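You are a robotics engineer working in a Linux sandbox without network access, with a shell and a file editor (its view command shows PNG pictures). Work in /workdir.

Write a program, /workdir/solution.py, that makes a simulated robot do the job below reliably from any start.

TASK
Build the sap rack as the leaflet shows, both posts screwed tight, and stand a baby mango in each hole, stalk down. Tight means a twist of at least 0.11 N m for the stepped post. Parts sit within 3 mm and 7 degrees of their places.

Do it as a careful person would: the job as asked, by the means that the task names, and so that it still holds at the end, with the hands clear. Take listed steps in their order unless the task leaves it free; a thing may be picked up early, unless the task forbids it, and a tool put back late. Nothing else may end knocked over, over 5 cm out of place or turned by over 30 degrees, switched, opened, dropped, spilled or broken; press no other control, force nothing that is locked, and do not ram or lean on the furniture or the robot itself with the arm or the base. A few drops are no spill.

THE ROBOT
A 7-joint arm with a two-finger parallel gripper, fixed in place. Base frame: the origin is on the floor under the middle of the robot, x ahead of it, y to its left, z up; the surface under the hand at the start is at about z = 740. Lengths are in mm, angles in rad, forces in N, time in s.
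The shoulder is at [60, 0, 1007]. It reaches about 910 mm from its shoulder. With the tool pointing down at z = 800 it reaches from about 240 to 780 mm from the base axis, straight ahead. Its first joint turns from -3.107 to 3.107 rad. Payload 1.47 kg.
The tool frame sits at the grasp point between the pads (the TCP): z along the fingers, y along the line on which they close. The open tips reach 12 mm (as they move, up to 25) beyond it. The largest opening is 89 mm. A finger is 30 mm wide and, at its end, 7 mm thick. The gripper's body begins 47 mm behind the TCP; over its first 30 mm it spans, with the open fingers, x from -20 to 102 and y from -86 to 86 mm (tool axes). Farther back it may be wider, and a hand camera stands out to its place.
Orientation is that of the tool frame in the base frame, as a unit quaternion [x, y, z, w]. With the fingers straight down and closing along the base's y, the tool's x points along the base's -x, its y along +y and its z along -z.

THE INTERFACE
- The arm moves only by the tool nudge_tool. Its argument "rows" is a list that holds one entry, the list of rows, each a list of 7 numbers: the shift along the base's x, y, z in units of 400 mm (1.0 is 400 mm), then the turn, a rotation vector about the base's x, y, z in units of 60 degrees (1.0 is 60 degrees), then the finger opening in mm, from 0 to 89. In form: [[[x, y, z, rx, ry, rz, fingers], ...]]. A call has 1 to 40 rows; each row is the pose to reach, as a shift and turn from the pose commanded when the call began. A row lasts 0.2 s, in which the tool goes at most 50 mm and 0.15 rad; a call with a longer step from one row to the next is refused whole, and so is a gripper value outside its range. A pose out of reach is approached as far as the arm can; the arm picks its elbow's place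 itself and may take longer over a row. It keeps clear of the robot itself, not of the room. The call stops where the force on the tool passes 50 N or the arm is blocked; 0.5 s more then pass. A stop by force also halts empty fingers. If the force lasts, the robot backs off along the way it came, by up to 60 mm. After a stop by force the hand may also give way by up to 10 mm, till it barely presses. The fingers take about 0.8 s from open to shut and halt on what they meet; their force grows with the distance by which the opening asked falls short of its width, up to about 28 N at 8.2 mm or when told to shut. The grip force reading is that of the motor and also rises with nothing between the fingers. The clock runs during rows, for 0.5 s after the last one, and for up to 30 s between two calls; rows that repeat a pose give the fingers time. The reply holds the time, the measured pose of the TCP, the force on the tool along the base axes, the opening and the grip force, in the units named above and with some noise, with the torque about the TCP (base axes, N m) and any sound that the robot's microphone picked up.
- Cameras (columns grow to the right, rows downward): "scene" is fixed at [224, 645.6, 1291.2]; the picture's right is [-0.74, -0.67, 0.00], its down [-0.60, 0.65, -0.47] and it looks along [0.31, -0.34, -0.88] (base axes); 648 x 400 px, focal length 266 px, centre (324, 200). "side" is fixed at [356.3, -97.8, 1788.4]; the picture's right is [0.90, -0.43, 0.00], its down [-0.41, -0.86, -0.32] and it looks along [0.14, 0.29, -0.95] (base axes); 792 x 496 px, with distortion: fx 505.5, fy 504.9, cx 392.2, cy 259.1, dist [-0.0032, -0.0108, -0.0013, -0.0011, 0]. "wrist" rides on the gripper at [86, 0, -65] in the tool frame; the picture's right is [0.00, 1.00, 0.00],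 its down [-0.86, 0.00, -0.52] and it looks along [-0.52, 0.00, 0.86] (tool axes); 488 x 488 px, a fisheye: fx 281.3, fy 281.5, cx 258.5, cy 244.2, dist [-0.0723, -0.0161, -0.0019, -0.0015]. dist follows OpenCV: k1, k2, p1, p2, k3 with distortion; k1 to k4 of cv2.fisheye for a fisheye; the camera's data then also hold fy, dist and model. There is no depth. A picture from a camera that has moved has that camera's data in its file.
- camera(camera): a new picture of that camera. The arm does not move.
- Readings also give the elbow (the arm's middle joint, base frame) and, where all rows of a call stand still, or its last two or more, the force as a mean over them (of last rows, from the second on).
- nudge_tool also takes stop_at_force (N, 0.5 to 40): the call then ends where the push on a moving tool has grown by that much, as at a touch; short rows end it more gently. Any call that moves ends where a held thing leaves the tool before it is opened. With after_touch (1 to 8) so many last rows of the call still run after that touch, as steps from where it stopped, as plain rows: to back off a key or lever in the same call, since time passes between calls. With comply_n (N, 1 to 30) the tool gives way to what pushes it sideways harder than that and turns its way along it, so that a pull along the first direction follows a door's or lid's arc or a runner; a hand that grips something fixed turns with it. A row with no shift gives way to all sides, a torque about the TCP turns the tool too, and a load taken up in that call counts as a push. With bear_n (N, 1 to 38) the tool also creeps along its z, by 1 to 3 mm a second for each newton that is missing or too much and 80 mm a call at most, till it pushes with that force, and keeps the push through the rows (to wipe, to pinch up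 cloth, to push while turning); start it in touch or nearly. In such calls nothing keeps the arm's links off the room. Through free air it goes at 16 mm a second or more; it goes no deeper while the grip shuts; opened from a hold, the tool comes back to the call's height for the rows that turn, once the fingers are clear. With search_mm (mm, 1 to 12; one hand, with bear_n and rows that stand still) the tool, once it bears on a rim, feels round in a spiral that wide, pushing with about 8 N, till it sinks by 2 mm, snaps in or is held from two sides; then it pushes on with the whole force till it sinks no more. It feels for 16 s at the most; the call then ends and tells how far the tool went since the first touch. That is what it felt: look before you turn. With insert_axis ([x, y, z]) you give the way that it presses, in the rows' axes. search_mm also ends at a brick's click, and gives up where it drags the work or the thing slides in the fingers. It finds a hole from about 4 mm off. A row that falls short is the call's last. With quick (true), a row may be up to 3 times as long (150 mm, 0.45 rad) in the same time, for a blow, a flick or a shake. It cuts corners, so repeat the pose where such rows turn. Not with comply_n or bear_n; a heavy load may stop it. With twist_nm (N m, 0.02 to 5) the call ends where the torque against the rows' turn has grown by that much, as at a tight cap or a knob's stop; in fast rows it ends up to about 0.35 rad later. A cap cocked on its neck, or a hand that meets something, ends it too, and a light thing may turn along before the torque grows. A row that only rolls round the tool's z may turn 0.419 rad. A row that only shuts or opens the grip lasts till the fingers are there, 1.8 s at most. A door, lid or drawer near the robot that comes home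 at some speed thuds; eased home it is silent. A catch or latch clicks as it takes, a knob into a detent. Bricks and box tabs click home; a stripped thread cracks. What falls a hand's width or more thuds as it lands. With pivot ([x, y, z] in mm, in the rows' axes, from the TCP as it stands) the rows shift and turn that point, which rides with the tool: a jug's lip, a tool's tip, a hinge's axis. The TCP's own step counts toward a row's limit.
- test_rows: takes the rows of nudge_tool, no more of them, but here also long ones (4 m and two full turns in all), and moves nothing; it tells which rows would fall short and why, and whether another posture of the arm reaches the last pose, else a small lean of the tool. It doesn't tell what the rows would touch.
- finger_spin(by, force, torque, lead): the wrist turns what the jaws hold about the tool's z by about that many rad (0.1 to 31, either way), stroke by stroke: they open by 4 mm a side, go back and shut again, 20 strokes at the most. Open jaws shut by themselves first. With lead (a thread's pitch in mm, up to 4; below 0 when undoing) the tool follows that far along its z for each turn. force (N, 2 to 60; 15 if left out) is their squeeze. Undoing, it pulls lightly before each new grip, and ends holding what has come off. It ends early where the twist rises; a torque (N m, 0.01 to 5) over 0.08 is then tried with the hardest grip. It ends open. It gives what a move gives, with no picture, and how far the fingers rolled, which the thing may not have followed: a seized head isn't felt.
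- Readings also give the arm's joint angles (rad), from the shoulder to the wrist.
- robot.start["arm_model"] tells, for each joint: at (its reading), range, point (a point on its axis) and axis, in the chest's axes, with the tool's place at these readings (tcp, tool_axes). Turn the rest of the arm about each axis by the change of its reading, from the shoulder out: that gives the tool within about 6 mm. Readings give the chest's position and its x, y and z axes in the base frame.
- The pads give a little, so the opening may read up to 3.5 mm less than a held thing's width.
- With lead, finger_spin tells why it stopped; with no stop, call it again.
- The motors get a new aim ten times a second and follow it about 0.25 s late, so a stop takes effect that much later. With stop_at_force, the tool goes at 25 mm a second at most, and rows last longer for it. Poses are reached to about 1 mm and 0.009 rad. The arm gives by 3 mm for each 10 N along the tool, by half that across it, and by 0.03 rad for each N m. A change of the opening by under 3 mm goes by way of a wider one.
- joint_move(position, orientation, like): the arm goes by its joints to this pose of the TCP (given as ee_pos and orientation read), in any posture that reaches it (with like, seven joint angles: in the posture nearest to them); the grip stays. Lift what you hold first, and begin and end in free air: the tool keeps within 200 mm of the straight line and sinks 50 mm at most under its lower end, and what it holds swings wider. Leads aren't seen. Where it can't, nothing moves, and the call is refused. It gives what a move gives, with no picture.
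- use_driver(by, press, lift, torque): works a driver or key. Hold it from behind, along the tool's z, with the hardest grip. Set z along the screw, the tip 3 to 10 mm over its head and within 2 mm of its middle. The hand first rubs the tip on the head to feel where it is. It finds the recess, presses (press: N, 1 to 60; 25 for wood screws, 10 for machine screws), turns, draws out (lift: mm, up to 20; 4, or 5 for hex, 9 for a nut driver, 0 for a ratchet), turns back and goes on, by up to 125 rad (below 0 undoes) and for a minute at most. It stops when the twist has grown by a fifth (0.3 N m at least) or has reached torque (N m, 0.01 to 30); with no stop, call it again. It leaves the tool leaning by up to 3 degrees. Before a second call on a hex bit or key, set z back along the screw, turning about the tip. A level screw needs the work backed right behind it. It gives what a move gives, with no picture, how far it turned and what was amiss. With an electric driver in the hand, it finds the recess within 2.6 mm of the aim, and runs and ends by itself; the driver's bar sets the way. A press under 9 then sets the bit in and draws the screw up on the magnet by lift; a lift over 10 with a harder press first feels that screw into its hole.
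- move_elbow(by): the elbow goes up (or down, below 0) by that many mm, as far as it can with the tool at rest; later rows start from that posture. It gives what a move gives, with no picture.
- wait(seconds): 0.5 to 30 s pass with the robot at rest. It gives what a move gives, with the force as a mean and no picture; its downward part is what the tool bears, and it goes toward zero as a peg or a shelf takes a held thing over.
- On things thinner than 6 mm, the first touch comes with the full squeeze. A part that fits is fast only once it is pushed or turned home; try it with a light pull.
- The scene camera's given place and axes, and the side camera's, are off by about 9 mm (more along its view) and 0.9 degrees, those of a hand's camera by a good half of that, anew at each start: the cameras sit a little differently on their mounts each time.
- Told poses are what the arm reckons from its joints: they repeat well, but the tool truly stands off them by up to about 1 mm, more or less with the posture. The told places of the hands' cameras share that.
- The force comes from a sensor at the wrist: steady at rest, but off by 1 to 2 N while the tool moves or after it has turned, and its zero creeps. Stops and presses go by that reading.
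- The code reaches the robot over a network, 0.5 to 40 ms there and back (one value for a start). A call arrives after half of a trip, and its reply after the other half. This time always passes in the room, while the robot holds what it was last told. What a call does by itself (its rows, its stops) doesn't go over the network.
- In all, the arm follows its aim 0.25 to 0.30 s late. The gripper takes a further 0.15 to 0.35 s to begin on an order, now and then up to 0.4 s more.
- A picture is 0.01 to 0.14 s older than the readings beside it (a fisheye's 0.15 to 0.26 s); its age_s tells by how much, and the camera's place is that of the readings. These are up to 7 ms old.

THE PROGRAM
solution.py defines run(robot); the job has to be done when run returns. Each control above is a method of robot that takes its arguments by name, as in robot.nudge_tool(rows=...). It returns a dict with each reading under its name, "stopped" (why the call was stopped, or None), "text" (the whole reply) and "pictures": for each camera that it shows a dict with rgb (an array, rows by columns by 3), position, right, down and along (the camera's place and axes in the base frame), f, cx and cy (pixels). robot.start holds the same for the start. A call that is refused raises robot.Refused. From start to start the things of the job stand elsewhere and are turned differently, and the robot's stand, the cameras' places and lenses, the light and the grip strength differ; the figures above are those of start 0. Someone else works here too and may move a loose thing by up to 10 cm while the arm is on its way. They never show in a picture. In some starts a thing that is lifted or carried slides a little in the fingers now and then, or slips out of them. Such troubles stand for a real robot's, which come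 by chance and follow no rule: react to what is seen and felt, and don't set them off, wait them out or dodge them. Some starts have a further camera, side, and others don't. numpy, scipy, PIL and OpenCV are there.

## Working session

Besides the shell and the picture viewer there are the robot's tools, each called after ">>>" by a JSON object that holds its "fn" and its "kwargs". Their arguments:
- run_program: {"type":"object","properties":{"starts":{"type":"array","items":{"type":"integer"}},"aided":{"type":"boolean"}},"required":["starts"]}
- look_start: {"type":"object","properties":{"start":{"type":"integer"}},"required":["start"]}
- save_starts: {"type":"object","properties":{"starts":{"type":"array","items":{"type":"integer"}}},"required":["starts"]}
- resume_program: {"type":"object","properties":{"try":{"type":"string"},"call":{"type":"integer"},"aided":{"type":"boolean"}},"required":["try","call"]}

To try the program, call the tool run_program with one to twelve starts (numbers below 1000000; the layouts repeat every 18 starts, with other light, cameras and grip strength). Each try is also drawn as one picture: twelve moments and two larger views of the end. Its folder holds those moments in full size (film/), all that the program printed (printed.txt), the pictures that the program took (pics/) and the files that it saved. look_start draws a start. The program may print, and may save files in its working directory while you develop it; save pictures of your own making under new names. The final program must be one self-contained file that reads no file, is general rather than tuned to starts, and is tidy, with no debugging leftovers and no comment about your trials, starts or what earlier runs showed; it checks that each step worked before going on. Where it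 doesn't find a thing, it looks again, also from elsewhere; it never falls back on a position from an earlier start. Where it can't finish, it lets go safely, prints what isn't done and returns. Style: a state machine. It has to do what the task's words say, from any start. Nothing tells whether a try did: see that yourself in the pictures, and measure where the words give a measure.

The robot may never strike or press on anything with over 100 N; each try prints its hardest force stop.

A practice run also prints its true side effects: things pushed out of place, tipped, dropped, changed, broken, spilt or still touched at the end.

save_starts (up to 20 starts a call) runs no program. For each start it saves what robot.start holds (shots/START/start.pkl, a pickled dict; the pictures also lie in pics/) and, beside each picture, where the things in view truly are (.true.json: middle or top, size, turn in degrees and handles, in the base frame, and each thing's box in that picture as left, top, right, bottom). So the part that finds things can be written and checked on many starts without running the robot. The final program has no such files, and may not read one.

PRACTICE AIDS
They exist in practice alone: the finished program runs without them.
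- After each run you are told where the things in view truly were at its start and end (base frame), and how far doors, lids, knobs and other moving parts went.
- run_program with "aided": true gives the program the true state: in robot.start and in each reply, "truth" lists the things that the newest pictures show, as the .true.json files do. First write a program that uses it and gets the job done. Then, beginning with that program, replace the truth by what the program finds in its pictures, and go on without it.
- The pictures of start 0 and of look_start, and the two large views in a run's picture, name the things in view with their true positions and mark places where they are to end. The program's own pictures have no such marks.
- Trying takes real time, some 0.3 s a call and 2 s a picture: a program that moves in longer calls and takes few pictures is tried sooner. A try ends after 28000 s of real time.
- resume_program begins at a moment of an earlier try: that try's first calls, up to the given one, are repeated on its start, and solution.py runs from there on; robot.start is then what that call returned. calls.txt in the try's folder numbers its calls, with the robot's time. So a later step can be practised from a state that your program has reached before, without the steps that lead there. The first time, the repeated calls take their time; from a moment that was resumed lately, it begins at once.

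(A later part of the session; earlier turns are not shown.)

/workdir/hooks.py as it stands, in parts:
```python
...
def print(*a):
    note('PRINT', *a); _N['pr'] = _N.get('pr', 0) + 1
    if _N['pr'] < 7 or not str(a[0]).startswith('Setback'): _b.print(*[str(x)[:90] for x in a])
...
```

>>> {"fn": "run_program", "kwargs": {"starts": [786492,680257,782696,779367,311080,313439,415068,658627,335240,659601,300232,424775], "aided": false}}

```text
start 786492: the program ran to its end; ended at 1040 s after 570 calls; force stops 0; side effects: none; picture: runs/045_start786492/film.png
truly, at the start (base frame, mm): rest rail middle [428.0, 202.0, 765.0], turned -45.0 degrees; guide rail middle [601.0, 375.0, 765.0], turned -45.0 degrees; baby mango middle [353.0, 604.0, 771.0], turned -37.0 degrees; baby mango middle [233.0, 555.0, 771.0], turned 50.0 degrees; baby mango middle [201.0, 432.0, 771.0], turned 127.0 degrees; baby mango middle [824.0, 121.0, 771.0], turned 140.0 degrees; baby mango middle [686.0, -25.0, 771.0], turned -57.0 degrees; stepped post middle [460.0, 656.0, 791.0], turned 76.0 degrees; stepped post middle [734.0, 109.0, 799.0], turned -45.0 degrees; drip tray middle [509.0, 283.0, 756.0], turned -45.0 degrees; sap rack board middle [509.0, 283.0, 749.0], turned -45.0 degrees
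truly, at the end (base frame, mm): rest rail middle [509.0, 282.0, 783.0], turned -45.0 degrees; guide rail middle [509.0, 283.0, 841.0], turned -45.0 degrees; baby mango middle [456.0, 336.0, 820.0], turned -76.0 degrees; baby mango middle [616.0, 174.0, 820.0], turned -14.0 degrees; baby mango middle [563.0, 229.0, 820.0], turned -70.0 degrees; baby mango middle [401.0, 389.0, 820.0], turned -57.0 degrees; baby mango middle [509.0, 282.0, 820.0], turned -30.0 degrees; stepped post middle [362.0, 429.0, 803.0], turned 34.0 degrees; stepped post middle [657.0, 136.0, 803.0], turned -28.0 degrees; drip tray middle [509.0, 283.0, 756.0], turned -45.0 degrees; sap rack board middle [509.0, 283.0, 749.0], turned -45.0 degrees; sap rack leaflet middle [744.0, 534.0, 873.0], turned -36.0 degrees
The sap rack is built and filled.

start 680257: the program ran to its end; ended at 1027 s after 580 calls; force stops 0; side effects: none; picture: runs/045_start680257/film.png
truly, at the start (base frame, mm): rest rail middle [428.0, 131.0, 765.0], turned -45.0 degrees; guide rail middle [601.0, 304.0, 765.0], turned -45.0 degrees; baby mango middle [353.0, 534.0, 771.0], turned -37.0 degrees; baby mango middle [234.0, 484.0, 771.0], turned 50.0 degrees; baby mango middle [201.0, 361.0, 771.0], turned 127.0 degrees; baby mango middle [824.0, 50.0, 771.0], turned 140.0 degrees; baby mango middle [686.0, -96.0, 771.0], turned -57.0 degrees; stepped post middle [322.0, 150.0, 799.0], turned -154.0 degrees; stepped post middle [576.0, -95.0, 799.0], turned -177.0 degrees; drip tray middle [509.0, 212.0, 756.0], turned -45.0 degrees; sap rack board middle [509.0, 212.0, 749.0], turned -45.0 degrees
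truly, at the end (base frame, mm): rest rail middle [508.0, 212.0, 783.0], turned -45.0 degrees; guide rail middle [509.0, 211.0, 841.0], turned -45.0 degrees; baby mango middle [509.0, 210.0, 820.0], turned -53.0 degrees; baby mango middle [617.0, 104.0, 821.0], turned -44.0 degrees; baby mango middle [562.0, 156.0, 821.0], turned -14.0 degrees; baby mango middle [399.0, 319.0, 820.0], turned -53.0 degrees; baby mango middle [456.0, 265.0, 820.0], turned -20.0 degrees; stepped post middle [656.0, 65.0, 803.0], turned -167.0 degrees; stepped post middle [361.0, 359.0, 803.0], turned -11.0 degrees; drip tray middle [509.0, 212.0, 756.0], turned -45.0 degrees; sap rack board middle [509.0, 212.0, 749.0], turned -45.0 degrees; sap rack leaflet middle [768.0, 388.0, 873.0], turned -41.0 degrees
Setback: the stepped post may have been moved.
The sap rack is built and filled.

start 782696: the program ran to its end; ended at 1052 s after 593 calls; force stops 0; side effects: none; picture: runs/045_start782696/film.png
truly, at the start (base frame, mm): rest rail middle [463.0, 166.0, 765.0], turned -45.0 degrees; guide rail middle [636.0, 340.0, 765.0], turned -45.0 degrees; baby mango middle [388.0, 569.0, 771.0], turned -37.0 degrees; baby mango middle [269.0, 519.0, 771.0], turned 50.0 degrees; baby mango middle [237.0, 396.0, 771.0], turned 127.0 degrees; baby mango middle [860.0, 85.0, 771.0], turned 140.0 degrees; baby mango middle [722.0, -60.0, 771.0], turned -57.0 degrees; stepped post middle [166.0, 460.0, 799.0], turned 59.0 degrees; stepped post middle [824.0, -97.0, 799.0], turned 139.0 degrees; drip tray middle [544.0, 248.0, 756.0], turned -45.0 degrees; sap rack board middle [544.0, 248.0, 749.0], turned -45.0 degrees
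truly, at the end (base frame, mm): rest rail middle [543.0, 248.0, 783.0], turned -45.0 degrees; guide rail middle [543.0, 248.0, 841.0], turned -45.0 degrees; baby mango middle [598.0, 193.0, 820.0], turned 5.0 degrees; baby mango middle [544.0, 248.0, 820.0], turned -8.0 degrees; baby mango middle [490.0, 302.0, 820.0], turned -66.0 degrees; baby mango middle [434.0, 356.0, 820.0], turned -36.0 degrees; baby mango middle [652.0, 140.0, 821.0], turned -61.0 degrees; stepped post middle [396.0, 395.0, 803.0], turned 47.0 degrees; stepped post middle [691.0, 101.0, 803.0], turned 125.0 degrees; drip tray middle [544.0, 248.0, 756.0], turned -45.0 degrees; sap rack board middle [544.0, 248.0, 749.0], turned -45.0 degrees; sap rack leaflet middle [738.0, 521.0, 873.0], turned -45.0 degrees
The sap rack is built and filled.

start 779367: the program ran to its end; ended at 956 s after 538 calls; force stops 0; side effects: none; picture: runs/045_start779367/film.png
truly, at the start (base frame, mm): rest rail middle [345.0, -210.0, 765.0], turned -90.0 degrees; guide rail middle [590.0, -210.0, 765.0], turned -90.0 degrees; baby mango middle [577.0, 128.0, 771.0], turned -82.0 degrees; baby mango middle [457.0, 177.0, 771.0], turned 5.0 degrees; baby mango middle [347.0, 113.0, 771.0], turned 82.0 degrees; baby mango middle [681.0, -501.0, 763.0], turned 86.0 degrees; baby mango middle [368.0, -553.0, 771.0], turned -102.0 degrees; stepped post middle [465.0, 99.0, 799.0], turned -110.0 degrees; stepped post middle [529.0, -499.0, 799.0], turned 94.0 degrees; drip tray middle [460.0, -210.0, 756.0], turned -90.0 degrees; sap rack board middle [460.0, -210.0, 749.0], turned -90.0 degrees
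truly, at the end (base frame, mm): rest rail middle [460.0, -211.0, 783.0], turned -90.0 degrees; guide rail middle [460.0, -211.0, 841.0], turned -90.0 degrees; baby mango middle [459.0, -211.0, 820.0], turned -51.0 degrees; baby mango middle [461.0, -363.0, 821.0], turned -98.0 degrees; baby mango middle [459.0, -136.0, 820.0], turned 91.0 degrees; baby mango middle [460.0, -57.0, 821.0], turned 78.0 degrees; baby mango middle [459.0, -288.0, 821.0], turned -67.0 degrees; stepped post middle [460.0, -2.0, 803.0], turned -107.0 degrees; stepped post middle [460.0, -418.0, 803.0], turned 95.0 degrees; drip tray middle [460.0, -210.0, 756.0], turned -90.0 degrees; sap rack board middle [460.0, -210.0, 749.0], turned -90.0 degrees; sap rack leaflet middle [779.0, -168.0, 873.0], turned -86.0 degrees
The sap rack is built and filled.

start 311080: the program ran to its end; ended at 1235 s after 723 calls; force stops 0; side effects: none; picture: runs/045_start311080/film.png
truly, at the start (base frame, mm): rest rail middle [291.0, -165.0, 760.0], turned 91.0 degrees; guide rail middle [590.0, -160.0, 765.0], turned -90.0 degrees; baby mango middle [577.0, 178.0, 771.0], turned -82.0 degrees; baby mango middle [457.0, 227.0, 771.0], turned 5.0 degrees; baby mango middle [348.0, 163.0, 771.0], turned 82.0 degrees; baby mango middle [568.0, -498.0, 771.0], turned 95.0 degrees; baby mango middle [367.0, -503.0, 771.0], turned -102.0 degrees; stepped post middle [732.0, 189.0, 753.0], turned 115.0 degrees; stepped post middle [343.0, -598.0, 799.0], turned -157.0 degrees; drip tray middle [460.0, -160.0, 756.0], turned -90.0 degrees; sap rack board middle [460.0, -160.0, 749.0], turned -90.0 degrees; sap rack leaflet middle [777.0, -160.0, 873.0], turned -95.0 degrees
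truly, at the end (base frame, mm): rest rail middle [460.0, -160.0, 783.0], turned -90.0 degrees; guide rail middle [460.0, -160.0, 841.0], turned -90.0 degrees; baby mango middle [459.0, -161.0, 820.0], turned -58.0 degrees; baby mango middle [459.0, -312.0, 821.0], turned -89.0 degrees; baby mango middle [459.0, -238.0, 820.0], turned -47.0 degrees; baby mango middle [459.0, -8.0, 820.0], turned 42.0 degrees; baby mango middle [459.0, -85.0, 820.0], turned 54.0 degrees; stepped post middle [460.0, 48.0, 803.0], turned -75.0 degrees; stepped post middle [459.0, -368.0, 803.0], turned -126.0 degrees; drip tray middle [460.0, -160.0, 756.0], turned -90.0 degrees; sap rack board middle [460.0, -160.0, 749.0], turned -90.0 degrees; sap rack leaflet middle [777.0, -160.0, 873.0], turned -95.0 degrees
The sap rack is built and filled.

start 313439: the program ran to its end; ended at 1135 s after 666 calls; force stops 0; side effects: none; picture: runs/045_start313439/film.png
truly, at the start (base frame, mm): rest rail middle [345.0, 90.0, 765.0], turned -90.0 degrees; guide rail middle [590.0, 90.0, 765.0], turned -90.0 degrees; baby mango middle [666.0, 469.0, 765.0], turned -34.0 degrees; baby mango middle [457.0, 477.0, 771.0], turned 5.0 degrees; baby mango middle [348.0, 413.0, 771.0], turned 82.0 degrees; baby mango middle [568.0, -248.0, 771.0], turned 95.0 degrees; baby mango middle [368.0, -253.0, 771.0], turned -102.0 degrees; stepped post middle [442.0, 398.0, 799.0], turned 67.0 degrees; stepped post middle [733.0, -217.0, 791.0], turned -16.0 degrees; drip tray middle [460.0, 90.0, 756.0], turned -90.0 degrees; sap rack board middle [460.0, 90.0, 749.0], turned -90.0 degrees; sap rack leaflet middle [771.0, 40.0, 873.0], turned -85.0 degrees
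truly, at the end (base frame, mm): rest rail middle [459.0, 91.0, 783.0], turned -90.0 degrees; guide rail middle [459.0, 90.0, 841.0], turned -90.0 degrees; baby mango middle [459.0, -61.0, 821.0], turned 103.0 degrees; baby mango middle [458.0, 15.0, 820.0], turned 59.0 degrees; baby mango middle [459.0, 166.0, 820.0], turned -133.0 degrees; baby mango middle [457.0, 243.0, 820.0], turned -83.0 degrees; baby mango middle [459.0, 91.0, 820.0], turned 64.0 degrees; stepped post middle [458.0, 298.0, 803.0], turned 69.0 degrees; stepped post middle [459.0, -118.0, 803.0], turned -13.0 degrees; drip tray middle [458.0, 90.0, 756.0], turned -90.0 degrees; sap rack board middle [460.0, 90.0, 749.0], turned -90.0 degrees; sap rack leaflet middle [771.0, 40.0, 873.0], turned -85.0 degrees
The sap rack is built and filled.

start 415068: the program ran to its end; ended at 1303 s after 767 calls; force stops 0; side effects: none; picture: runs/045_start415068/film.png
truly, at the start (base frame, mm): rest rail middle [428.0, 272.0, 765.0], turned -45.0 degrees; guide rail middle [601.0, 446.0, 765.0], turned -45.0 degrees; baby mango middle [401.0, 762.0, 764.0], turned -13.0 degrees; baby mango middle [233.0, 625.0, 771.0], turned 50.0 degrees; baby mango middle [201.0, 502.0, 771.0], turned 127.0 degrees; baby mango middle [881.0, 282.0, 765.0], turned 54.0 degrees; baby mango middle [686.0, 46.0, 771.0], turned -57.0 degrees; stepped post middle [130.0, 573.0, 799.0], turned -163.0 degrees; stepped post middle [593.0, 35.0, 799.0], turned -45.0 degrees; drip tray middle [509.0, 354.0, 756.0], turned -45.0 degrees; sap rack board middle [509.0, 354.0, 749.0], turned -45.0 degrees
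truly, at the end (base frame, mm): rest rail middle [508.0, 353.0, 783.0], turned -45.0 degrees; guide rail middle [509.0, 353.0, 841.0], turned -45.0 degrees; baby mango middle [401.0, 461.0, 821.0], turned -47.0 degrees; baby mango middle [454.0, 406.0, 820.0], turned -55.0 degrees; baby mango middle [510.0, 352.0, 820.0], turned -107.0 degrees; baby mango middle [617.0, 246.0, 821.0], turned -57.0 degrees; baby mango middle [563.0, 299.0, 821.0], turned -42.0 degrees; stepped post middle [362.0, 501.0, 803.0], turned -178.0 degrees; stepped post middle [656.0, 206.0, 803.0], turned -27.0 degrees; drip tray middle [509.0, 353.0, 756.0], turned -45.0 degrees; sap rack board middle [509.0, 354.0, 749.0], turned -45.0 degrees; sap rack leaflet middle [740.0, 575.0, 873.0], turned -39.0 degrees
Setback: the rest rail does not go down to its place.
The sap rack is built and filled.

start 658627: the program ran to its end; ended at 981 s after 568 calls; force stops 0; side effects: none; picture: runs/045_start658627/film.png
truly, at the start (base frame, mm): rest rail middle [428.0, 202.0, 765.0], turned -45.0 degrees; guide rail middle [601.0, 375.0, 765.0], turned -45.0 degrees; baby mango middle [353.0, 604.0, 771.0], turned -37.0 degrees; baby mango middle [234.0, 555.0, 771.0], turned 50.0 degrees; baby mango middle [201.0, 432.0, 771.0], turned 127.0 degrees; baby mango middle [824.0, 120.0, 771.0], turned 140.0 degrees; baby mango middle [686.0, -25.0, 771.0], turned -57.0 degrees; stepped post middle [279.0, 457.0, 799.0], turned 45.0 degrees; stepped post middle [735.0, 28.0, 799.0], turned 25.0 degrees; drip tray middle [509.0, 283.0, 756.0], turned -45.0 degrees; sap rack board middle [509.0, 283.0, 749.0], turned -45.0 degrees; sap rack leaflet middle [788.0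, 484.0, 873.0], turned -52.0 degrees
truly, at the end (base frame, mm): rest rail middle [509.0, 283.0, 783.0], turned -45.0 degrees; guide rail middle [509.0, 282.0, 841.0], turned -45.0 degrees; baby mango middle [616.0, 175.0, 821.0], turned -46.0 degrees; baby mango middle [508.0, 283.0, 820.0], turned -25.0 degrees; baby mango middle [456.0, 335.0, 820.0], turned -63.0 degrees; baby mango middle [402.0, 389.0, 820.0], turned -68.0 degrees; baby mango middle [564.0, 229.0, 820.0], turned -34.0 degrees; stepped post middle [362.0, 429.0, 803.0], turned 35.0 degrees; stepped post middle [656.0, 136.0, 803.0], turned 40.0 degrees; drip tray middle [509.0, 282.0, 756.0], turned -45.0 degrees; sap rack board middle [509.0, 283.0, 749.0], turned -45.0 degrees
The sap rack is built and filled.

start 335240: the program ran to its end; ended at 1248 s after 742 calls; force stops 0; side effects: none; picture: runs/045_start335240/film.png
truly, at the start (base frame, mm): rest rail middle [356.0, -178.0, 765.0], turned -88.0 degrees; guide rail middle [590.0, -160.0, 765.0], turned -90.0 degrees; baby mango middle [674.0, 203.0, 764.0], turned -40.0 degrees; baby mango middle [457.0, 227.0, 771.0], turned 5.0 degrees; baby mango middle [347.0, 163.0, 771.0], turned 82.0 degrees; baby mango middle [568.0, -498.0, 771.0], turned 95.0 degrees; baby mango middle [368.0, -503.0, 771.0], turned -102.0 degrees; stepped post middle [404.0, 378.0, 753.0], turned 174.0 degrees; stepped post middle [540.0, -596.0, 799.0], turned 129.0 degrees; drip tray middle [460.0, -160.0, 756.0], turned -90.0 degrees; sap rack board middle [460.0, -160.0, 749.0], turned -90.0 degrees
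truly, at the end (base frame, mm): rest rail middle [459.0, -159.0, 783.0], turned -90.0 degrees; guide rail middle [459.0, -160.0, 841.0], turned -90.0 degrees; baby mango middle [459.0, -83.0, 820.0], turned 116.0 degrees; baby mango middle [460.0, -312.0, 820.0], turned -131.0 degrees; baby mango middle [459.0, -236.0, 820.0], turned -51.0 degrees; baby mango middle [459.0, -8.0, 820.0], turned 85.0 degrees; baby mango middle [458.0, -159.0, 820.0], turned 93.0 degrees; stepped post middle [459.0, 49.0, 803.0], turned -62.0 degrees; stepped post middle [460.0, -367.0, 803.0], turned 102.0 degrees; drip tray middle [459.0, -159.0, 756.0], turned -90.0 degrees; sap rack board middle [460.0, -160.0, 749.0], turned -90.0 degrees; sap rack leaflet middle [791.0, -220.0, 873.0], turned -81.0 degrees
The sap rack is built and filled.

start 659601: the program ran to its end; ended at 1057 s after 619 calls; force stops 0; side effects: none; picture: runs/045_start659601/film.png
truly, at the start (base frame, mm): rest rail middle [227.0, 278.0, 765.0], turned 140.0 degrees; guide rail middle [424.0, 481.0, 765.0], turned -45.0 degrees; baby mango middle [176.0, 710.0, 771.0], turned -37.0 degrees; baby mango middle [57.0, 661.0, 771.0], turned 50.0 degrees; baby mango middle [24.0, 538.0, 771.0], turned 127.0 degrees; baby mango middle [647.0, 227.0, 771.0], turned 140.0 degrees; baby mango middle [510.0, 81.0, 771.0], turned -57.0 degrees; stepped post middle [121.0, 786.0, 799.0], turned 72.0 degrees; stepped post middle [614.0, 163.0, 799.0], turned -88.0 degrees; drip tray middle [332.0, 389.0, 756.0], turned -45.0 degrees; sap rack board middle [332.0, 389.0, 749.0], turned -45.0 degrees; sap rack leaflet middle [494.0, 692.0, 873.0], turned -50.0 degrees
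truly, at the end (base frame, mm): rest rail middle [331.0, 389.0, 783.0], turned -45.0 degrees; guide rail middle [331.0, 389.0, 841.0], turned -45.0 degrees; baby mango middle [440.0, 282.0, 820.0], turned -43.0 degrees; baby mango middle [330.0, 388.0, 821.0], turned -36.0 degrees; baby mango middle [279.0, 441.0, 821.0], turned -87.0 degrees; baby mango middle [385.0, 335.0, 820.0], turned 109.0 degrees; baby mango middle [223.0, 495.0, 821.0], turned -28.0 degrees; stepped post middle [185.0, 536.0, 803.0], turned 27.0 degrees; stepped post middle [479.0, 242.0, 803.0], turned -71.0 degrees; drip tray middle [332.0, 389.0, 756.0], turned -45.0 degrees; sap rack board middle [332.0, 389.0, 749.0], turned -45.0 degrees; sap rack leaflet middle [494.0, 692.0, 873.0], turned -50.0 degrees
The sap rack is built and filled.

start 300232: the program ran to its end; ended at 1089 s after 636 calls; force stops 0; side effects: none; picture: runs/045_start300232/film.png
truly, at the start (base frame, mm): rest rail middle [271.0, 244.0, 765.0], turned 137.0 degrees; guide rail middle [460.0, 445.0, 765.0], turned -45.0 degrees; baby mango middle [282.0, 804.0, 763.0], turned -35.0 degrees; baby mango middle [92.0, 625.0, 771.0], turned 50.0 degrees; baby mango middle [60.0, 502.0, 771.0], turned 127.0 degrees; baby mango middle [751.0, 269.0, 763.0], turned 174.0 degrees; baby mango middle [545.0, 46.0, 771.0], turned -57.0 degrees; stepped post middle [257.0, 626.0, 799.0], turned -143.0 degrees; stepped post middle [682.0, 107.0, 799.0], turned 133.0 degrees; drip tray middle [368.0, 354.0, 756.0], turned -45.0 degrees; sap rack board middle [368.0, 354.0, 749.0], turned -45.0 degrees; sap rack leaflet middle [533.0, 635.0, 873.0], turned -47.0 degrees
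truly, at the end (base frame, mm): rest rail middle [367.0, 353.0, 783.0], turned 135.0 degrees; guide rail middle [367.0, 353.0, 841.0], turned -45.0 degrees; baby mango middle [475.0, 245.0, 821.0], turned -47.0 degrees; baby mango middle [367.0, 354.0, 820.0], turned -78.0 degrees; baby mango middle [314.0, 406.0, 820.0], turned -67.0 degrees; baby mango middle [422.0, 299.0, 820.0], turned -36.0 degrees; baby mango middle [261.0, 459.0, 821.0], turned -83.0 degrees; stepped post middle [221.0, 500.0, 803.0], turned -155.0 degrees; stepped post middle [514.0, 206.0, 803.0], turned 151.0 degrees; drip tray middle [368.0, 353.0, 756.0], turned -45.0 degrees; sap rack board middle [368.0, 354.0, 749.0], turned -45.0 degrees; sap rack leaflet middle [533.0, 635.0, 873.0], turned -47.0 degrees
The sap rack is built and filled.

start 424775: the program ran to its end; ended at 778 s after 415 calls; force stops 0; side effects: none; picture: runs/045_start424775/film.png
truly, at the start (base frame, mm): rest rail middle [345.0, -60.0, 765.0], turned -90.0 degrees; guide rail middle [590.0, -60.0, 765.0], turned -90.0 degrees; baby mango middle [666.0, 328.0, 765.0], turned -42.0 degrees; baby mango middle [457.0, 327.0, 771.0], turned 5.0 degrees; baby mango middle [348.0, 263.0, 771.0], turned 82.0 degrees; baby mango middle [667.0, -372.0, 763.0], turned -113.0 degrees; baby mango middle [368.0, -403.0, 771.0], turned -102.0 degrees; stepped post middle [469.0, 261.0, 799.0], turned -152.0 degrees; stepped post middle [403.0, -506.0, 799.0], turned 49.0 degrees; drip tray middle [460.0, -60.0, 756.0], turned -90.0 degrees; sap rack board middle [460.0, -60.0, 749.0], turned -90.0 degrees
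truly, at the end (base frame, mm): rest rail middle [460.0, -60.0, 783.0], turned -90.0 degrees; guide rail middle [460.0, -60.0, 841.0], turned -90.0 degrees; baby mango middle [459.0, -60.0, 821.0], turned 79.0 degrees; baby mango middle [461.0, 17.0, 821.0], turned 136.0 degrees; baby mango middle [460.0, -213.0, 820.0], turned 110.0 degrees; baby mango middle [457.0, 92.0, 821.0], turned 34.0 degrees; baby mango middle [461.0, -138.0, 820.0], turned 116.0 degrees; stepped post middle [459.0, 148.0, 803.0], turned -149.0 degrees; stepped post middle [459.0, -268.0, 803.0], turned 83.0 degrees; drip tray middle [459.0, -60.0, 756.0], turned -90.0 degrees; sap rack board middle [460.0, -60.0, 749.0], turned -90.0 degrees; sap rack leaflet middle [785.0, -24.0, 873.0], turned -95.0 degrees
The sap rack is built and filled.
```

```bash
cd /workdir && ls runs/045_start424775 && head -c 1500 runs/045_start424775/calls.txt; echo; for d in runs/045*; do echo "== $d"; grep -n "finger_spin\|twist" $d/calls.txt | cut -c1-220 | head -12; done
```

```text
calls.txt
film
film.png
pics
printed.txt
solution.py
1 1.8 s nudge_tool
2 5.2 s joint_move
3 6.2 s wait
4 6.3 s camera
5 8.3 s joint_move
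6 9.3 s wait
7 9.4 s camera
8 10.8 s joint_move
9 11.8 s wait
10 11.9 s camera
11 14.1 s joint_move
12 15.1 s wait
13 15.2 s camera
14 16.8 s joint_move
15 17.8 s wait
16 17.8 s camera
17 25.8 s joint_move
18 26.8 s wait
19 26.8 s camera
20 28.7 s joint_move
21 30.5 s joint_move
22 31.6 s wait
23 31.6 s camera
24 33.5 s joint_move
25 35.3 s joint_move
26 36.3 s wait
27 36.4 s camera
28 38.6 s joint_move
29 39.7 s wait
30 39.7 s camera
31 43.6 s joint_move
32 44.6 s wait
33 44.6 s camera
34 67.0 s nudge_tool
35 68.8 s joint_move
36 69.9 s wait
37 69.9 s camera
38 72.2 s joint_move
39 73.2 s wait
40 73.3 s camera
41 75.3 s nudge_tool
42 76.3 s joint_move
43 77.3 s wait
44 77.3 s camera
45 79.4 s nudge_tool
46 80.4 s wait
47 80.4 s camera
48 83.8 s nudge_tool
49 85.8 s nudge_tool
50 87.3 s nudge_tool
51 89.1 s nudge_tool
52 90.1 s wait
53 90.2 s camera
54 91.5 s joint_move
55 92.5 s wait
56 92.5 s camera
57 93.5 s nudge_tool
58 96.1 s nudge_tool
59 97.5 s nudge_tool
60 99.4 s nudge_tool
61 101.2 s nudge_tool
62 103.4 s nudge_tool
63 104.7 s nudge_tool
64 106.8 s nudge_tool
65 108.4 s nudge_tool
66 109.4 s nudge_tool
67 171.8 s finger_spin
68 192.6 s finger_spin
69 194.9 s nudge_tool
70 196.9 s nudge_tool
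71 198.7 s nudge_tool
72 199.8 s joint_move
73 200.8 s wait
74 200.8 s camera
75 203.3 s joint_move
76 204.3 s wait
77 204.4 s camera
78 206.5 s nudge_tool
79 208.4 s joint_move
80 209.4 s wait

== runs/045_start300232
68:68 175.7 s finger_spin
69:69 197.3 s finger_spin
113:113 325.4 s finger_spin
== runs/045_start311080
75:75 185.1 s finger_spin
76:76 217.1 s finger_spin
183:183 422.0 s finger_spin
184:184 447.0 s finger_spin
== runs/045_start313439
67:67 171.2 s finger_spin
68:68 192.1 s finger_spin
119:119 319.7 s finger_spin
120:120 343.0 s finger_spin
== runs/045_start335240
99:99 228.4 s finger_spin
242:242 491.4 s finger_spin
243:243 514.0 s finger_spin
== runs/045_start415068
71:71 194.1 s finger_spin
123:123 320.2 s finger_spin
124:124 344.5 s finger_spin
== runs/045_start424775
67:67 171.8 s finger_spin
68:68 192.6 s finger_spin
111:111 322.2 s finger_spin
== runs/045_start658627
67:67 169.1 s finger_spin
68:68 188.9 s finger_spin
111:111 303.3 s finger_spin
112:112 327.0 s finger_spin
== runs/045_start659601
77:77 183.5 s finger_spin
78:78 208.7 s finger_spin
159:159 376.0 s finger_spin
160:160 399.9 s finger_spin
== runs/045_start680257
77:77 193.7 s finger_spin
120:120 315.4 s finger_spin
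121:121 337.8 s finger_spin
== runs/045_start779367
66:66 171.8 s finger_spin
67:67 193.0 s finger_spin
110:110 317.7 s finger_spin
== runs/045_start782696
67:67 172.2 s finger_spin
68:68 196.0 s finger_spin
147:147 366.8 s finger_spin
148:148 399.4 s finger_spin
== runs/045_start786492
66:66 172.5 s finger_spin
67:67 193.9 s finger_spin
150:150 372.2 s finger_spin
151:151 405.3 s finger_spin
```

```bash
cd /workdir && cat > t70.py <<'E'
import numpy as np
# end truths of run 045: board, board turn, rest, guide, mangoes, posts
R={
786492:((509,283),-45,(509,282),(509,283),[(456,336),(616,174),(563,229),(401,389),(509,282)],[(362,429),(657,136)]),
680257:((509,212),-45,(508,212),(509,211),[(509,210),(617,104),(562,156),(399,319),(456,265)],[(656,65),(361,359)]),
782696:((544,248),-45,(543,248),(543,248),[(598,193),(544,248),(490,302),(434,356),(652,140)],[(396,395),(691,101)]),
779367:((460,-210),-90,(460,-211),(460,-211),[(459,-211),(461,-363),(459,-136),(460,-57),(459,-288)],[(460,-2),(460,-418)]),
311080:((460,-160),-90,(460,-160),(460,-160),[(459,-161),(459,-312),(459,-238),(459,-8),(459,-85)],[(460,48),(459,-368)]),
313439:((460,90),-90,(459,91),(459,90),[(459,-61),(458,15),(459,166),(457,243),(459,91)],[(458,298),(459,-118)]),
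415068:((509,354),-45,(508,353),(509,353),[(401,461),(454,406),(510,352),(617,246),(563,299)],[(362,501),(656,206)]),
658627:((509,283),-45,(509,283),(509,282),[(616,175),(508,283),(456,335),(402,389),(564,229)],[(362,429),(656,136)]),
335240:((460,-160),-90,(459,-159),(459,-160),[(459,-83),(460,-312),(459,-236),(459,-8),(458,-159)],[(459,49),(460,-367)]),
659601:((332,389),-45,(331,389),(331,389),[(440,282),(330,388),(279,441),(385,335),(223,495)],[(185,536),(479,242)]),
300232:((368,354),-45,(367,353),(367,353),[(475,245),(367,354),(314,406),(422,299),(261,459)],[(221,500),(514,206)]),
424775:((460,-60),-90,(460,-60),(460,-60),[(459,-60),(461,17),(460,-213),(457,92),(461,-138)],[(459,148),(459,-268)]),
}
for s,(b,t,r,g,ms,ps) in R.items():
    u=np.array([np.cos(np.radians(t)),np.sin(np.radians(t))]); b=np.array(b,float)
    f=lambda p,c,xs: min(np.linalg.norm(np.array(p)-np.array(c)-x*u) for x in xs)
    H=[-152,-76,0,76,152]
    print(s,'rails %.1f %.1f'%(f(r,b,[0]),f(g,b,[0])),'posts',[round(f(p,b,[-208,208]),1) for p in ps],'mango/board',[round(f(m,b,H),1) for m in ms],'mango/rest',[round(f(m,r,H),1) for m in ms])
E
python3 t70.py; grep -n "HOLES\|SEATS\|76" src/b_shapes.py | head
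```

```text
786492 rails 1.0 0.0 posts [np.float64(1.1), np.float64(0.9)] mango/board [np.float64(1.0), np.float64(1.6), np.float64(0.4), np.float64(1.6), np.float64(1.0)] mango/rest [np.float64(0.8), np.float64(0.7), np.float64(0.8), np.float64(0.7), np.float64(0.0)]
680257 rails 1.0 1.0 posts [np.float64(0.1), np.float64(0.9)] mango/board [np.float64(2.0), np.float64(0.7), np.float64(2.4), np.float64(2.6), np.float64(1.0)] mango/rest [np.float64(2.2), np.float64(1.6), np.float64(2.3), np.float64(1.6), np.float64(1.9)]
782696 rails 1.0 1.0 posts [np.float64(0.9), np.float64(0.1)] mango/board [np.float64(1.3), np.float64(0.0), np.float64(0.4), np.float64(2.6), np.float64(0.7)] mango/rest [np.float64(1.8), np.float64(1.0), np.float64(0.8), np.float64(1.6), np.float64(1.6)]
779367 rails 1.0 1.0 posts [np.float64(0.0), np.float64(0.0)] mango/board [np.float64(1.4), np.float64(1.4), np.float64(2.2), np.float64(1.0), np.float64(2.2)] mango/rest [np.float64(1.0), np.float64(1.0), np.float64(1.4), np.float64(2.0), np.float64(1.4)]
311080 rails 0.0 0.0 posts [np.float64(0.0), np.float64(1.0)] mango/board [np.float64(1.4), np.float64(1.0), np.float64(2.2), np.float64(1.0), np.float64(1.4)] mango/rest [np.float64(1.4), np.float64(1.0), np.float64(2.2), np.float64(1.0), np.float64(1.4)]
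313439 rails 1.4 1.0 posts [np.float64(2.0), np.float64(1.0)] mango/board [np.float64(1.4), np.float64(2.2), np.float64(1.0), np.float64(3.2), np.float64(1.4)] mango/rest [np.float64(0.0), np.float64(1.0), np.float64(1.0), np.float64(2.0), np.float64(0.0)]
415068 rails 1.4 1.0 posts [np.float64(0.1), np.float64(0.9)] mango/board [np.float64(0.7), np.float64(2.1), np.float64(2.2), np.float64(0.7), np.float64(1.3)] mango/rest [np.float64(0.7), np.float64(0.8), np.float64(2.2), np.float64(1.6), np.float64(1.3)]
658627 rails 0.0 1.0 posts [np.float64(1.1), np.float64(0.1)] mango/board [np.float64(0.7), np.float64(1.0), np.float64(1.9), np.float64(1.6), np.float64(1.3)] mango/rest [np.float64(0.7), np.float64(1.0), np.float64(1.9), np.float64(1.6), np.float64(1.3)]
335240 rails 1.4 1.0 posts [np.float64(1.4), np.float64(1.0)] mango/board [np.float64(1.4), np.float64(0.0), np.float64(1.0), np.float64(1.0), np.float64(2.2)] mango/rest [np.float64(0.0), np.float64(1.4), np.float64(1.0), np.float64(1.0), np.float64(1.0)]
659601 rails 1.0 1.0 posts [np.float64(0.1), np.float64(0.1)] mango/board [np.float64(0.7), np.float64(2.2), np.float64(1.9), np.float64(0.8), np.float64(2.1)] mango/rest [np.float64(1.6), np.float64(1.4), np.float64(2.5), np.float64(0.4), np.float64(1.6)]
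300232 rails 1.4 1.4 posts [np.float64(1.1), np.float64(1.4)] mango/board [np.float64(1.6), np.float64(1.0), np.float64(1.8), np.float64(1.3), np.float64(2.5)] mango/rest [np.float64(0.7), np.float64(1.0), np.float64(1.0), np.float64(1.3), np.float64(2.1)]
424775 rails 0.0 0.0 posts [np.float64(1.0), np.float64(1.0)] mango/board [np.float64(1.0), np.float64(1.4), np.float64(1.0), np.float64(3.0), np.float64(2.2)] mango/rest [np.float64(1.0), np.float64(1.4), np.float64(1.0), np.float64(3.0), np.float64(2.2)]
79:    HALF, HEIGHT, PLATE, WALL, WALL_HALF, PITCH, EYE_AT = 224.0, 18.0, 4.0, 3.6, 184.0, 76.0, 208.0
```

View /workdir/runs/045_start424775/film.png

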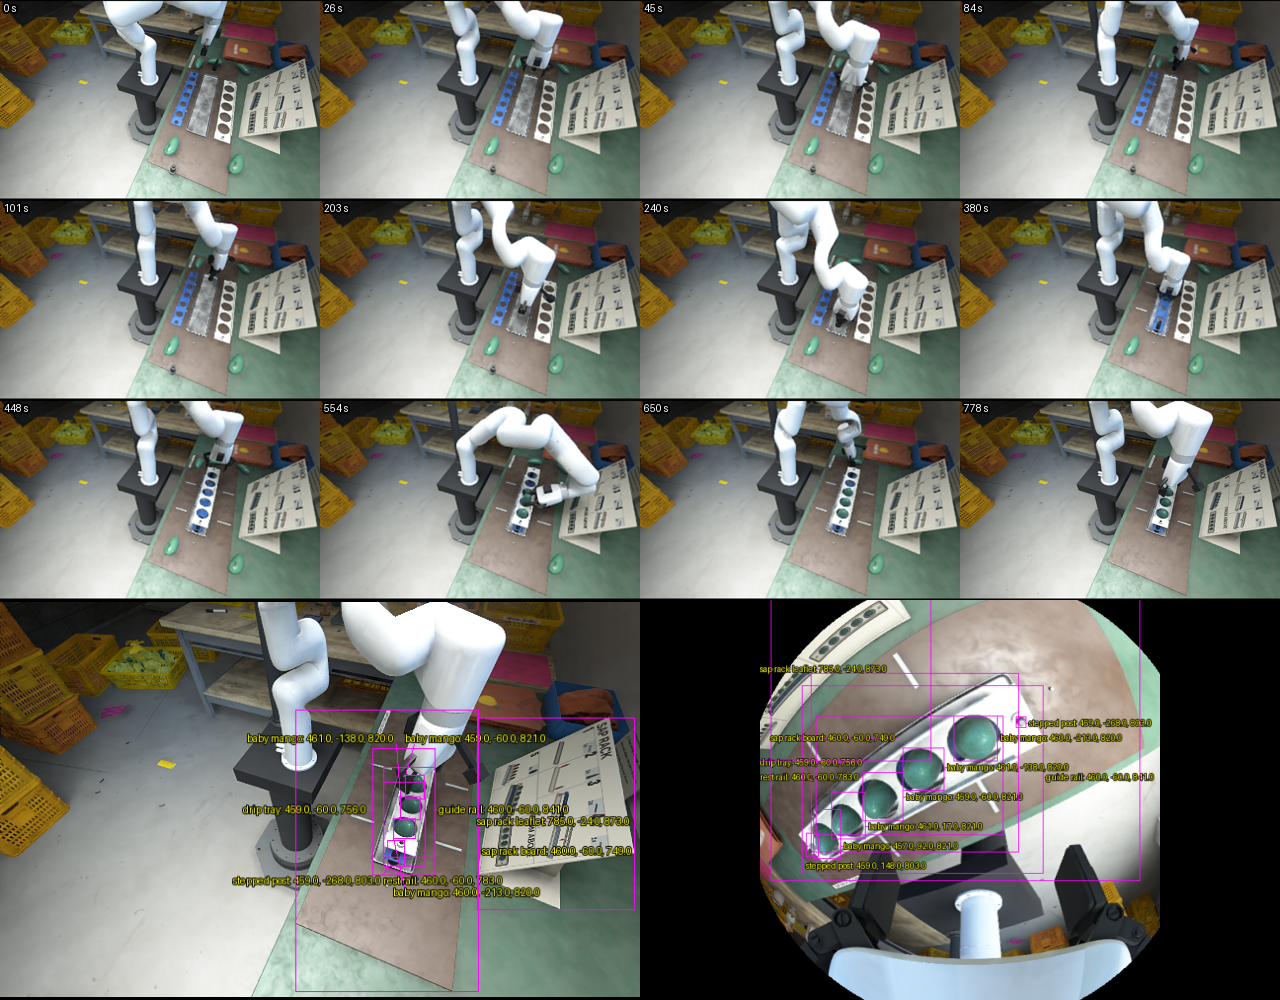

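```bash
cd /workdir; sed -n 380,600p src/h_job.py
```

```text
        if self.goal.seat is not None and not hidden:
            fit([rack], [view], [held_near(rack.pose, 0.3, 0.0005, 0.001, 0.2)], (3, 2), others)
            self.rack_in_doubt = belied(rack, view, others)
            if self.rack_in_doubt:
                raise Setback('the rack is not seen under the hand')
        self.goal.pose = rack.pose @ on_rack
        self.expect(self.arm.move(shifted(self.goal.pose, way) @ self.hold, step=5))
        self.way_out = self.arm.pose

    # ------------------------------------------------------------ states: putting parts in

    def above_goal(self):
        return (self.arm.pose @ inverse(self.hold))[2, 3] - self.goal.pose[2, 3]

    def move_part(self, height, step, aside=(0, 0, 0), **options):
        """Brings the part to `height` above its goal."""
        stopped = self.arm.move(shifted(self.goal.pose, height * UP + aside) @ self.hold, step, **options)
        if not self.grips():
            raise Setback(f'the {self.thing.shape.name} slipped out')
        return stopped

    def lower(self, free, end, aside=(0, 0, 0)):
        """Goes down to `free` mm above the goal, then slowly on to `end`. Tells whether the part touched."""
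        return any(self.move_part(height, step, aside, stop_at_force=force)
                   for height, step, force in ((free + 10, 5, 4), (free, 5, 4), (end, 1.6, 2.5)))

    def feel_in(self, home, force):
        """Presses the part down, and while it stays over `home` mm high, tries again a little aside."""
        for radius, bearing in [(0, 0)] + list(itertools.product((1.8, 3.6), degrees(0, 180, 60, 240, 120, 300))):
            aside = radius * turn(bearing * UP) @ self.site.rack.pose[:3, 1]
            if self.above_goal() > home and radius:
                self.move_part(self.above_goal() + 5, 2, aside)
            if self.above_goal() > home:
                self.move_part(-4, 1.6, aside, stop_at_force=force)
        if self.above_goal() > home:
            self.rack_in_doubt = True
            raise Setback(f'the {self.thing.shape.name} does not go down to its place')

    def let_go(self, opening):
        self.thing.pose = self.arm.pose @ inverse(self.hold)
        self.world.things.append(self.thing)
        self.hold = None
        self.arm.fingers(opening, rows=4)
        self.back_out()

    def set_down(self):
        """Rests the part where it is easier to take up again."""
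        self.lower(8, -14)
        self.way_out = shifted(self.arm.pose, way_up(self.arm.pose) * self.plan.handling.drop)
        self.let_go(self.plan.handling.opening)
        return self.locate

    def screw(self):
        """Touches the tray's floor with the post to learn its height, then feels the post onto its stud."""
        beside = 32 * unit((self.site.rack.at - self.goal.seat[:3, 3]) * [1, 1, 0])
        if not self.lower(8, -12, beside):
            raise Setback('the post did not meet the tray')
        self.hold = inverse(shifted(self.arm.pose @ inverse(self.hold), -self.above_goal() * UP)) @ self.arm.pose
        self.move_part(24, 5, beside)
        self.lower(14, -3)
        self.feel_in(7, 6)
        return self.tighten

    def tighten(self):
        """Takes a centred grip on the post and screws it tight."""
        self.thing.pose = self.arm.pose @ inverse(self.hold)
        centred = hand_down(place(self.thing.pose, (0, 0, 70)), heading(-self.arm.pose[:3, 0]))
        self.arm.fingers(32)
        self.arm.move(centred, step=3)
        self.hold = inverse(self.thing.pose) @ self.arm.pose
        self.way_out = shifted(centred, 60 * UP)
        tight = any('torque' in (self.arm.call('finger_spin', by=25, force=20, torque=0.2, lead=1.0) or '') for _ in range(4))
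        self.let_go(self.plan.handling.opening)
        if not tight:
            raise Setback('the post did not come tight')
        return self.check

    def slip_on(self):
        """Lowers a rail over the posts."""
        self.lower(Post.HEIGHT + 3 - self.thing.shape.seat, -4)
        self.feel_in(6, 5)
        self.let_go(self.plan.handling.release)
        return self.check

    def stand(self):
        """Lowers a mango into its hole as far as the fingers can go, and lets it slide home."""
        self.lower(25, 0)
        if self.above_goal() > 12:
            raise Setback('the mango met something on its way into the hole')
        self.let_go(self.arm.gap + 7)
        self.doubt_mangoes()
        self.thing.pose = seated_mango(self.goal.seat, spin_in(self.goal.seat, self.thing))
        return self.check_mango

    def straighten(self):
        """Eases a leaning mango up in its hole, turns it upright and seats it again."""
        seat = self.site.nearest_seat(self.thing)
        self.goal = Goal(seated_mango(seat, spin_in(seat, self.thing)), 0, seat)
        self.arm.shift(6 * UP, step=2)
        if self.grips():
            self.move_part(7, 2)
            self.move_part(5, 1)
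            self.move_part(-2, 0.7, stop_at_force=1.2)
        self.way_out = shifted(self.arm.pose, 60 * UP)
        self.let_go(self.arm.gap + 10)
        self.doubt_mangoes()
        return self.check_mango

    def doubt_mangoes(self):
        """Has all the mangoes looked at again in the end, as the last one may have jolted them."""
        for mango in self.world.of(MANGO):
            mango.inspected = False

    # ------------------------------------------------------------ states: checking and ending

    def in_place(self, thing):
        seat = self.site.nearest_seat(thing)
        offset, lean = local(seat, thing.at), angle_between(thing.axis, seat[:3, 2])
        return length(offset[:2]) < 2.3 and abs(offset[2]) < 3 and lean < np.radians(7.5 if thing.shape is MANGO else 5)

    def accept(self, thing):
        self.site.rack.riders.append(thing)
        self.follow_rack(self.views)
        self.planner.whim = 0.0
        return self.choose

    def check(self):
        """Looks whether a post or a rail sits in its place, and where the rack is now."""
        thing, rack, others = self.thing, self.site.rack, self.world.things
        seat = inverse(rack.pose) @ self.site.nearest_seat(thing)
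        self.arm.fingers(89, rows=1)
        self.views = self.look_at_rack()
        if thing.shape is not POST:
            self.follow_rack(self.views)
            fit([thing], self.views, [held_near(thing.pose, 5, 0.1, 0.3)], (8, 4, 2), others)
            thing.likeness = likeness(thing, self.views, others)
            if thing.likeness < self.SURE or not self.in_place(thing):
                raise Setback(f'the {thing.shape.name} does not sit right')
        thing.pose = rack.pose @ seat
        return self.accept(thing)

    def check_mango(self):
        """Looks whether a mango stands upright in its hole."""
        mango = self.thing
        self.arm.fingers(89, rows=1)
        self.views = self.look_at([mango.at + 15 * UP] * 2, 150)
        self.follow_rack(self.views)
        if settle_in_seat(mango, self.site.nearest_seat(mango), self.views, self.world.things) < self.SURE:
            print('A mango is not seen in its hole.')
            self.world.things.remove(mango)
            return self.find_dropped
        if not self.in_place(mango) and mango.straightenings < 5:
            mango.straightenings += 1
            self.plan = self.site.by_the_top(mango, self.arm.joints)
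            if self.plan:
                return self.grasp
        mango.inspected = True
        return self.accept(mango)

    def inspect(self):
        """Has a last look at each mango, and lifts the hand clear."""
        rack = self.site.rack
        doubted = [rider for rider in rack.riders if rider.shape is MANGO and not rider.inspected]
        if doubted:
            self.thing = min(doubted, key=lambda mango: length(mango.at - self.arm.pose[:3, 3]))
            rack.riders.remove(self.thing)
            return self.check_mango
        self.arm.shift(60 * UP)
        askew = sum(not self.in_place(thing) for thing in rack.riders)
        print(f'The sap rack is built and filled, but {askew} mango(es) still lean.' if askew else 'The sap rack is built and filled.')
        return None

    def recover(self):
        """Gets the hand clear after a setback, and takes the work up again."""
        if self.thing:
            self.thing.setbacks += 1
        if self.hold is not None and not self.grips():
            self.thing.pose, self.hold = self.arm.pose @ inverse(self.hold), None
            self.arm.fingers(self.arm.gap)
            self.back_out()
            return self.find_dropped
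        self.back_out()
        if self.hold is not None:
            return self.put_back if self.rack_in_doubt or self.thing.setbacks % 3 == 0 else self.carry
        return self.choose if self.arm.mount.known else self.survey

    def put_back(self):
        """Returns the part in the hand to where it was taken from; a rail goes beside the rack if there is room."""
        pick = self.plan.pick
        placing = self.thing.shape in RAILS and self.site.placing(self.thing, self.plan.handling, self.hold, self.arm.joints, False)
        if placing:
            visit, self.goal = placing
            self.travel(visit)
            return self.set_down()
        self.travel(pick)
        self.way_out = pick.hover
        self.arm.move(self.taken_at, step=4, stop_at_force=3)
        self.let_go(self.plan.opening)
        return self.choose

    def find_dropped(self):
        """Looks for a lost part round the place below where it was last."""
        shape, spot = self.thing.shape, np.array([*self.thing.at[:2], TABLE + 30])
        self.arm.fingers(89, rows=1)
        self.views = self.look_at([spot] * 3, 240)
        self.follow_rack(self.views)
        return self.take_stock(self.views, spot, shape.size + 260, (shape,), self.SURE)

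    def give_up(self):
        """Puts down what is held, gets the hand clear and tells what is left to do."""
        missing = [shape.name for shape, _ in self.site.open_seats()] if self.site else ['everything']
        print('Not done. Still to be put in place:', ', '.join(missing))
        try:
            self.back_out()
            if self.hold is not None and self.grips():
                self.put_back()
        except Setback as setback:
            print(f'The hand could not get clear: {setback}.')
        return None
```

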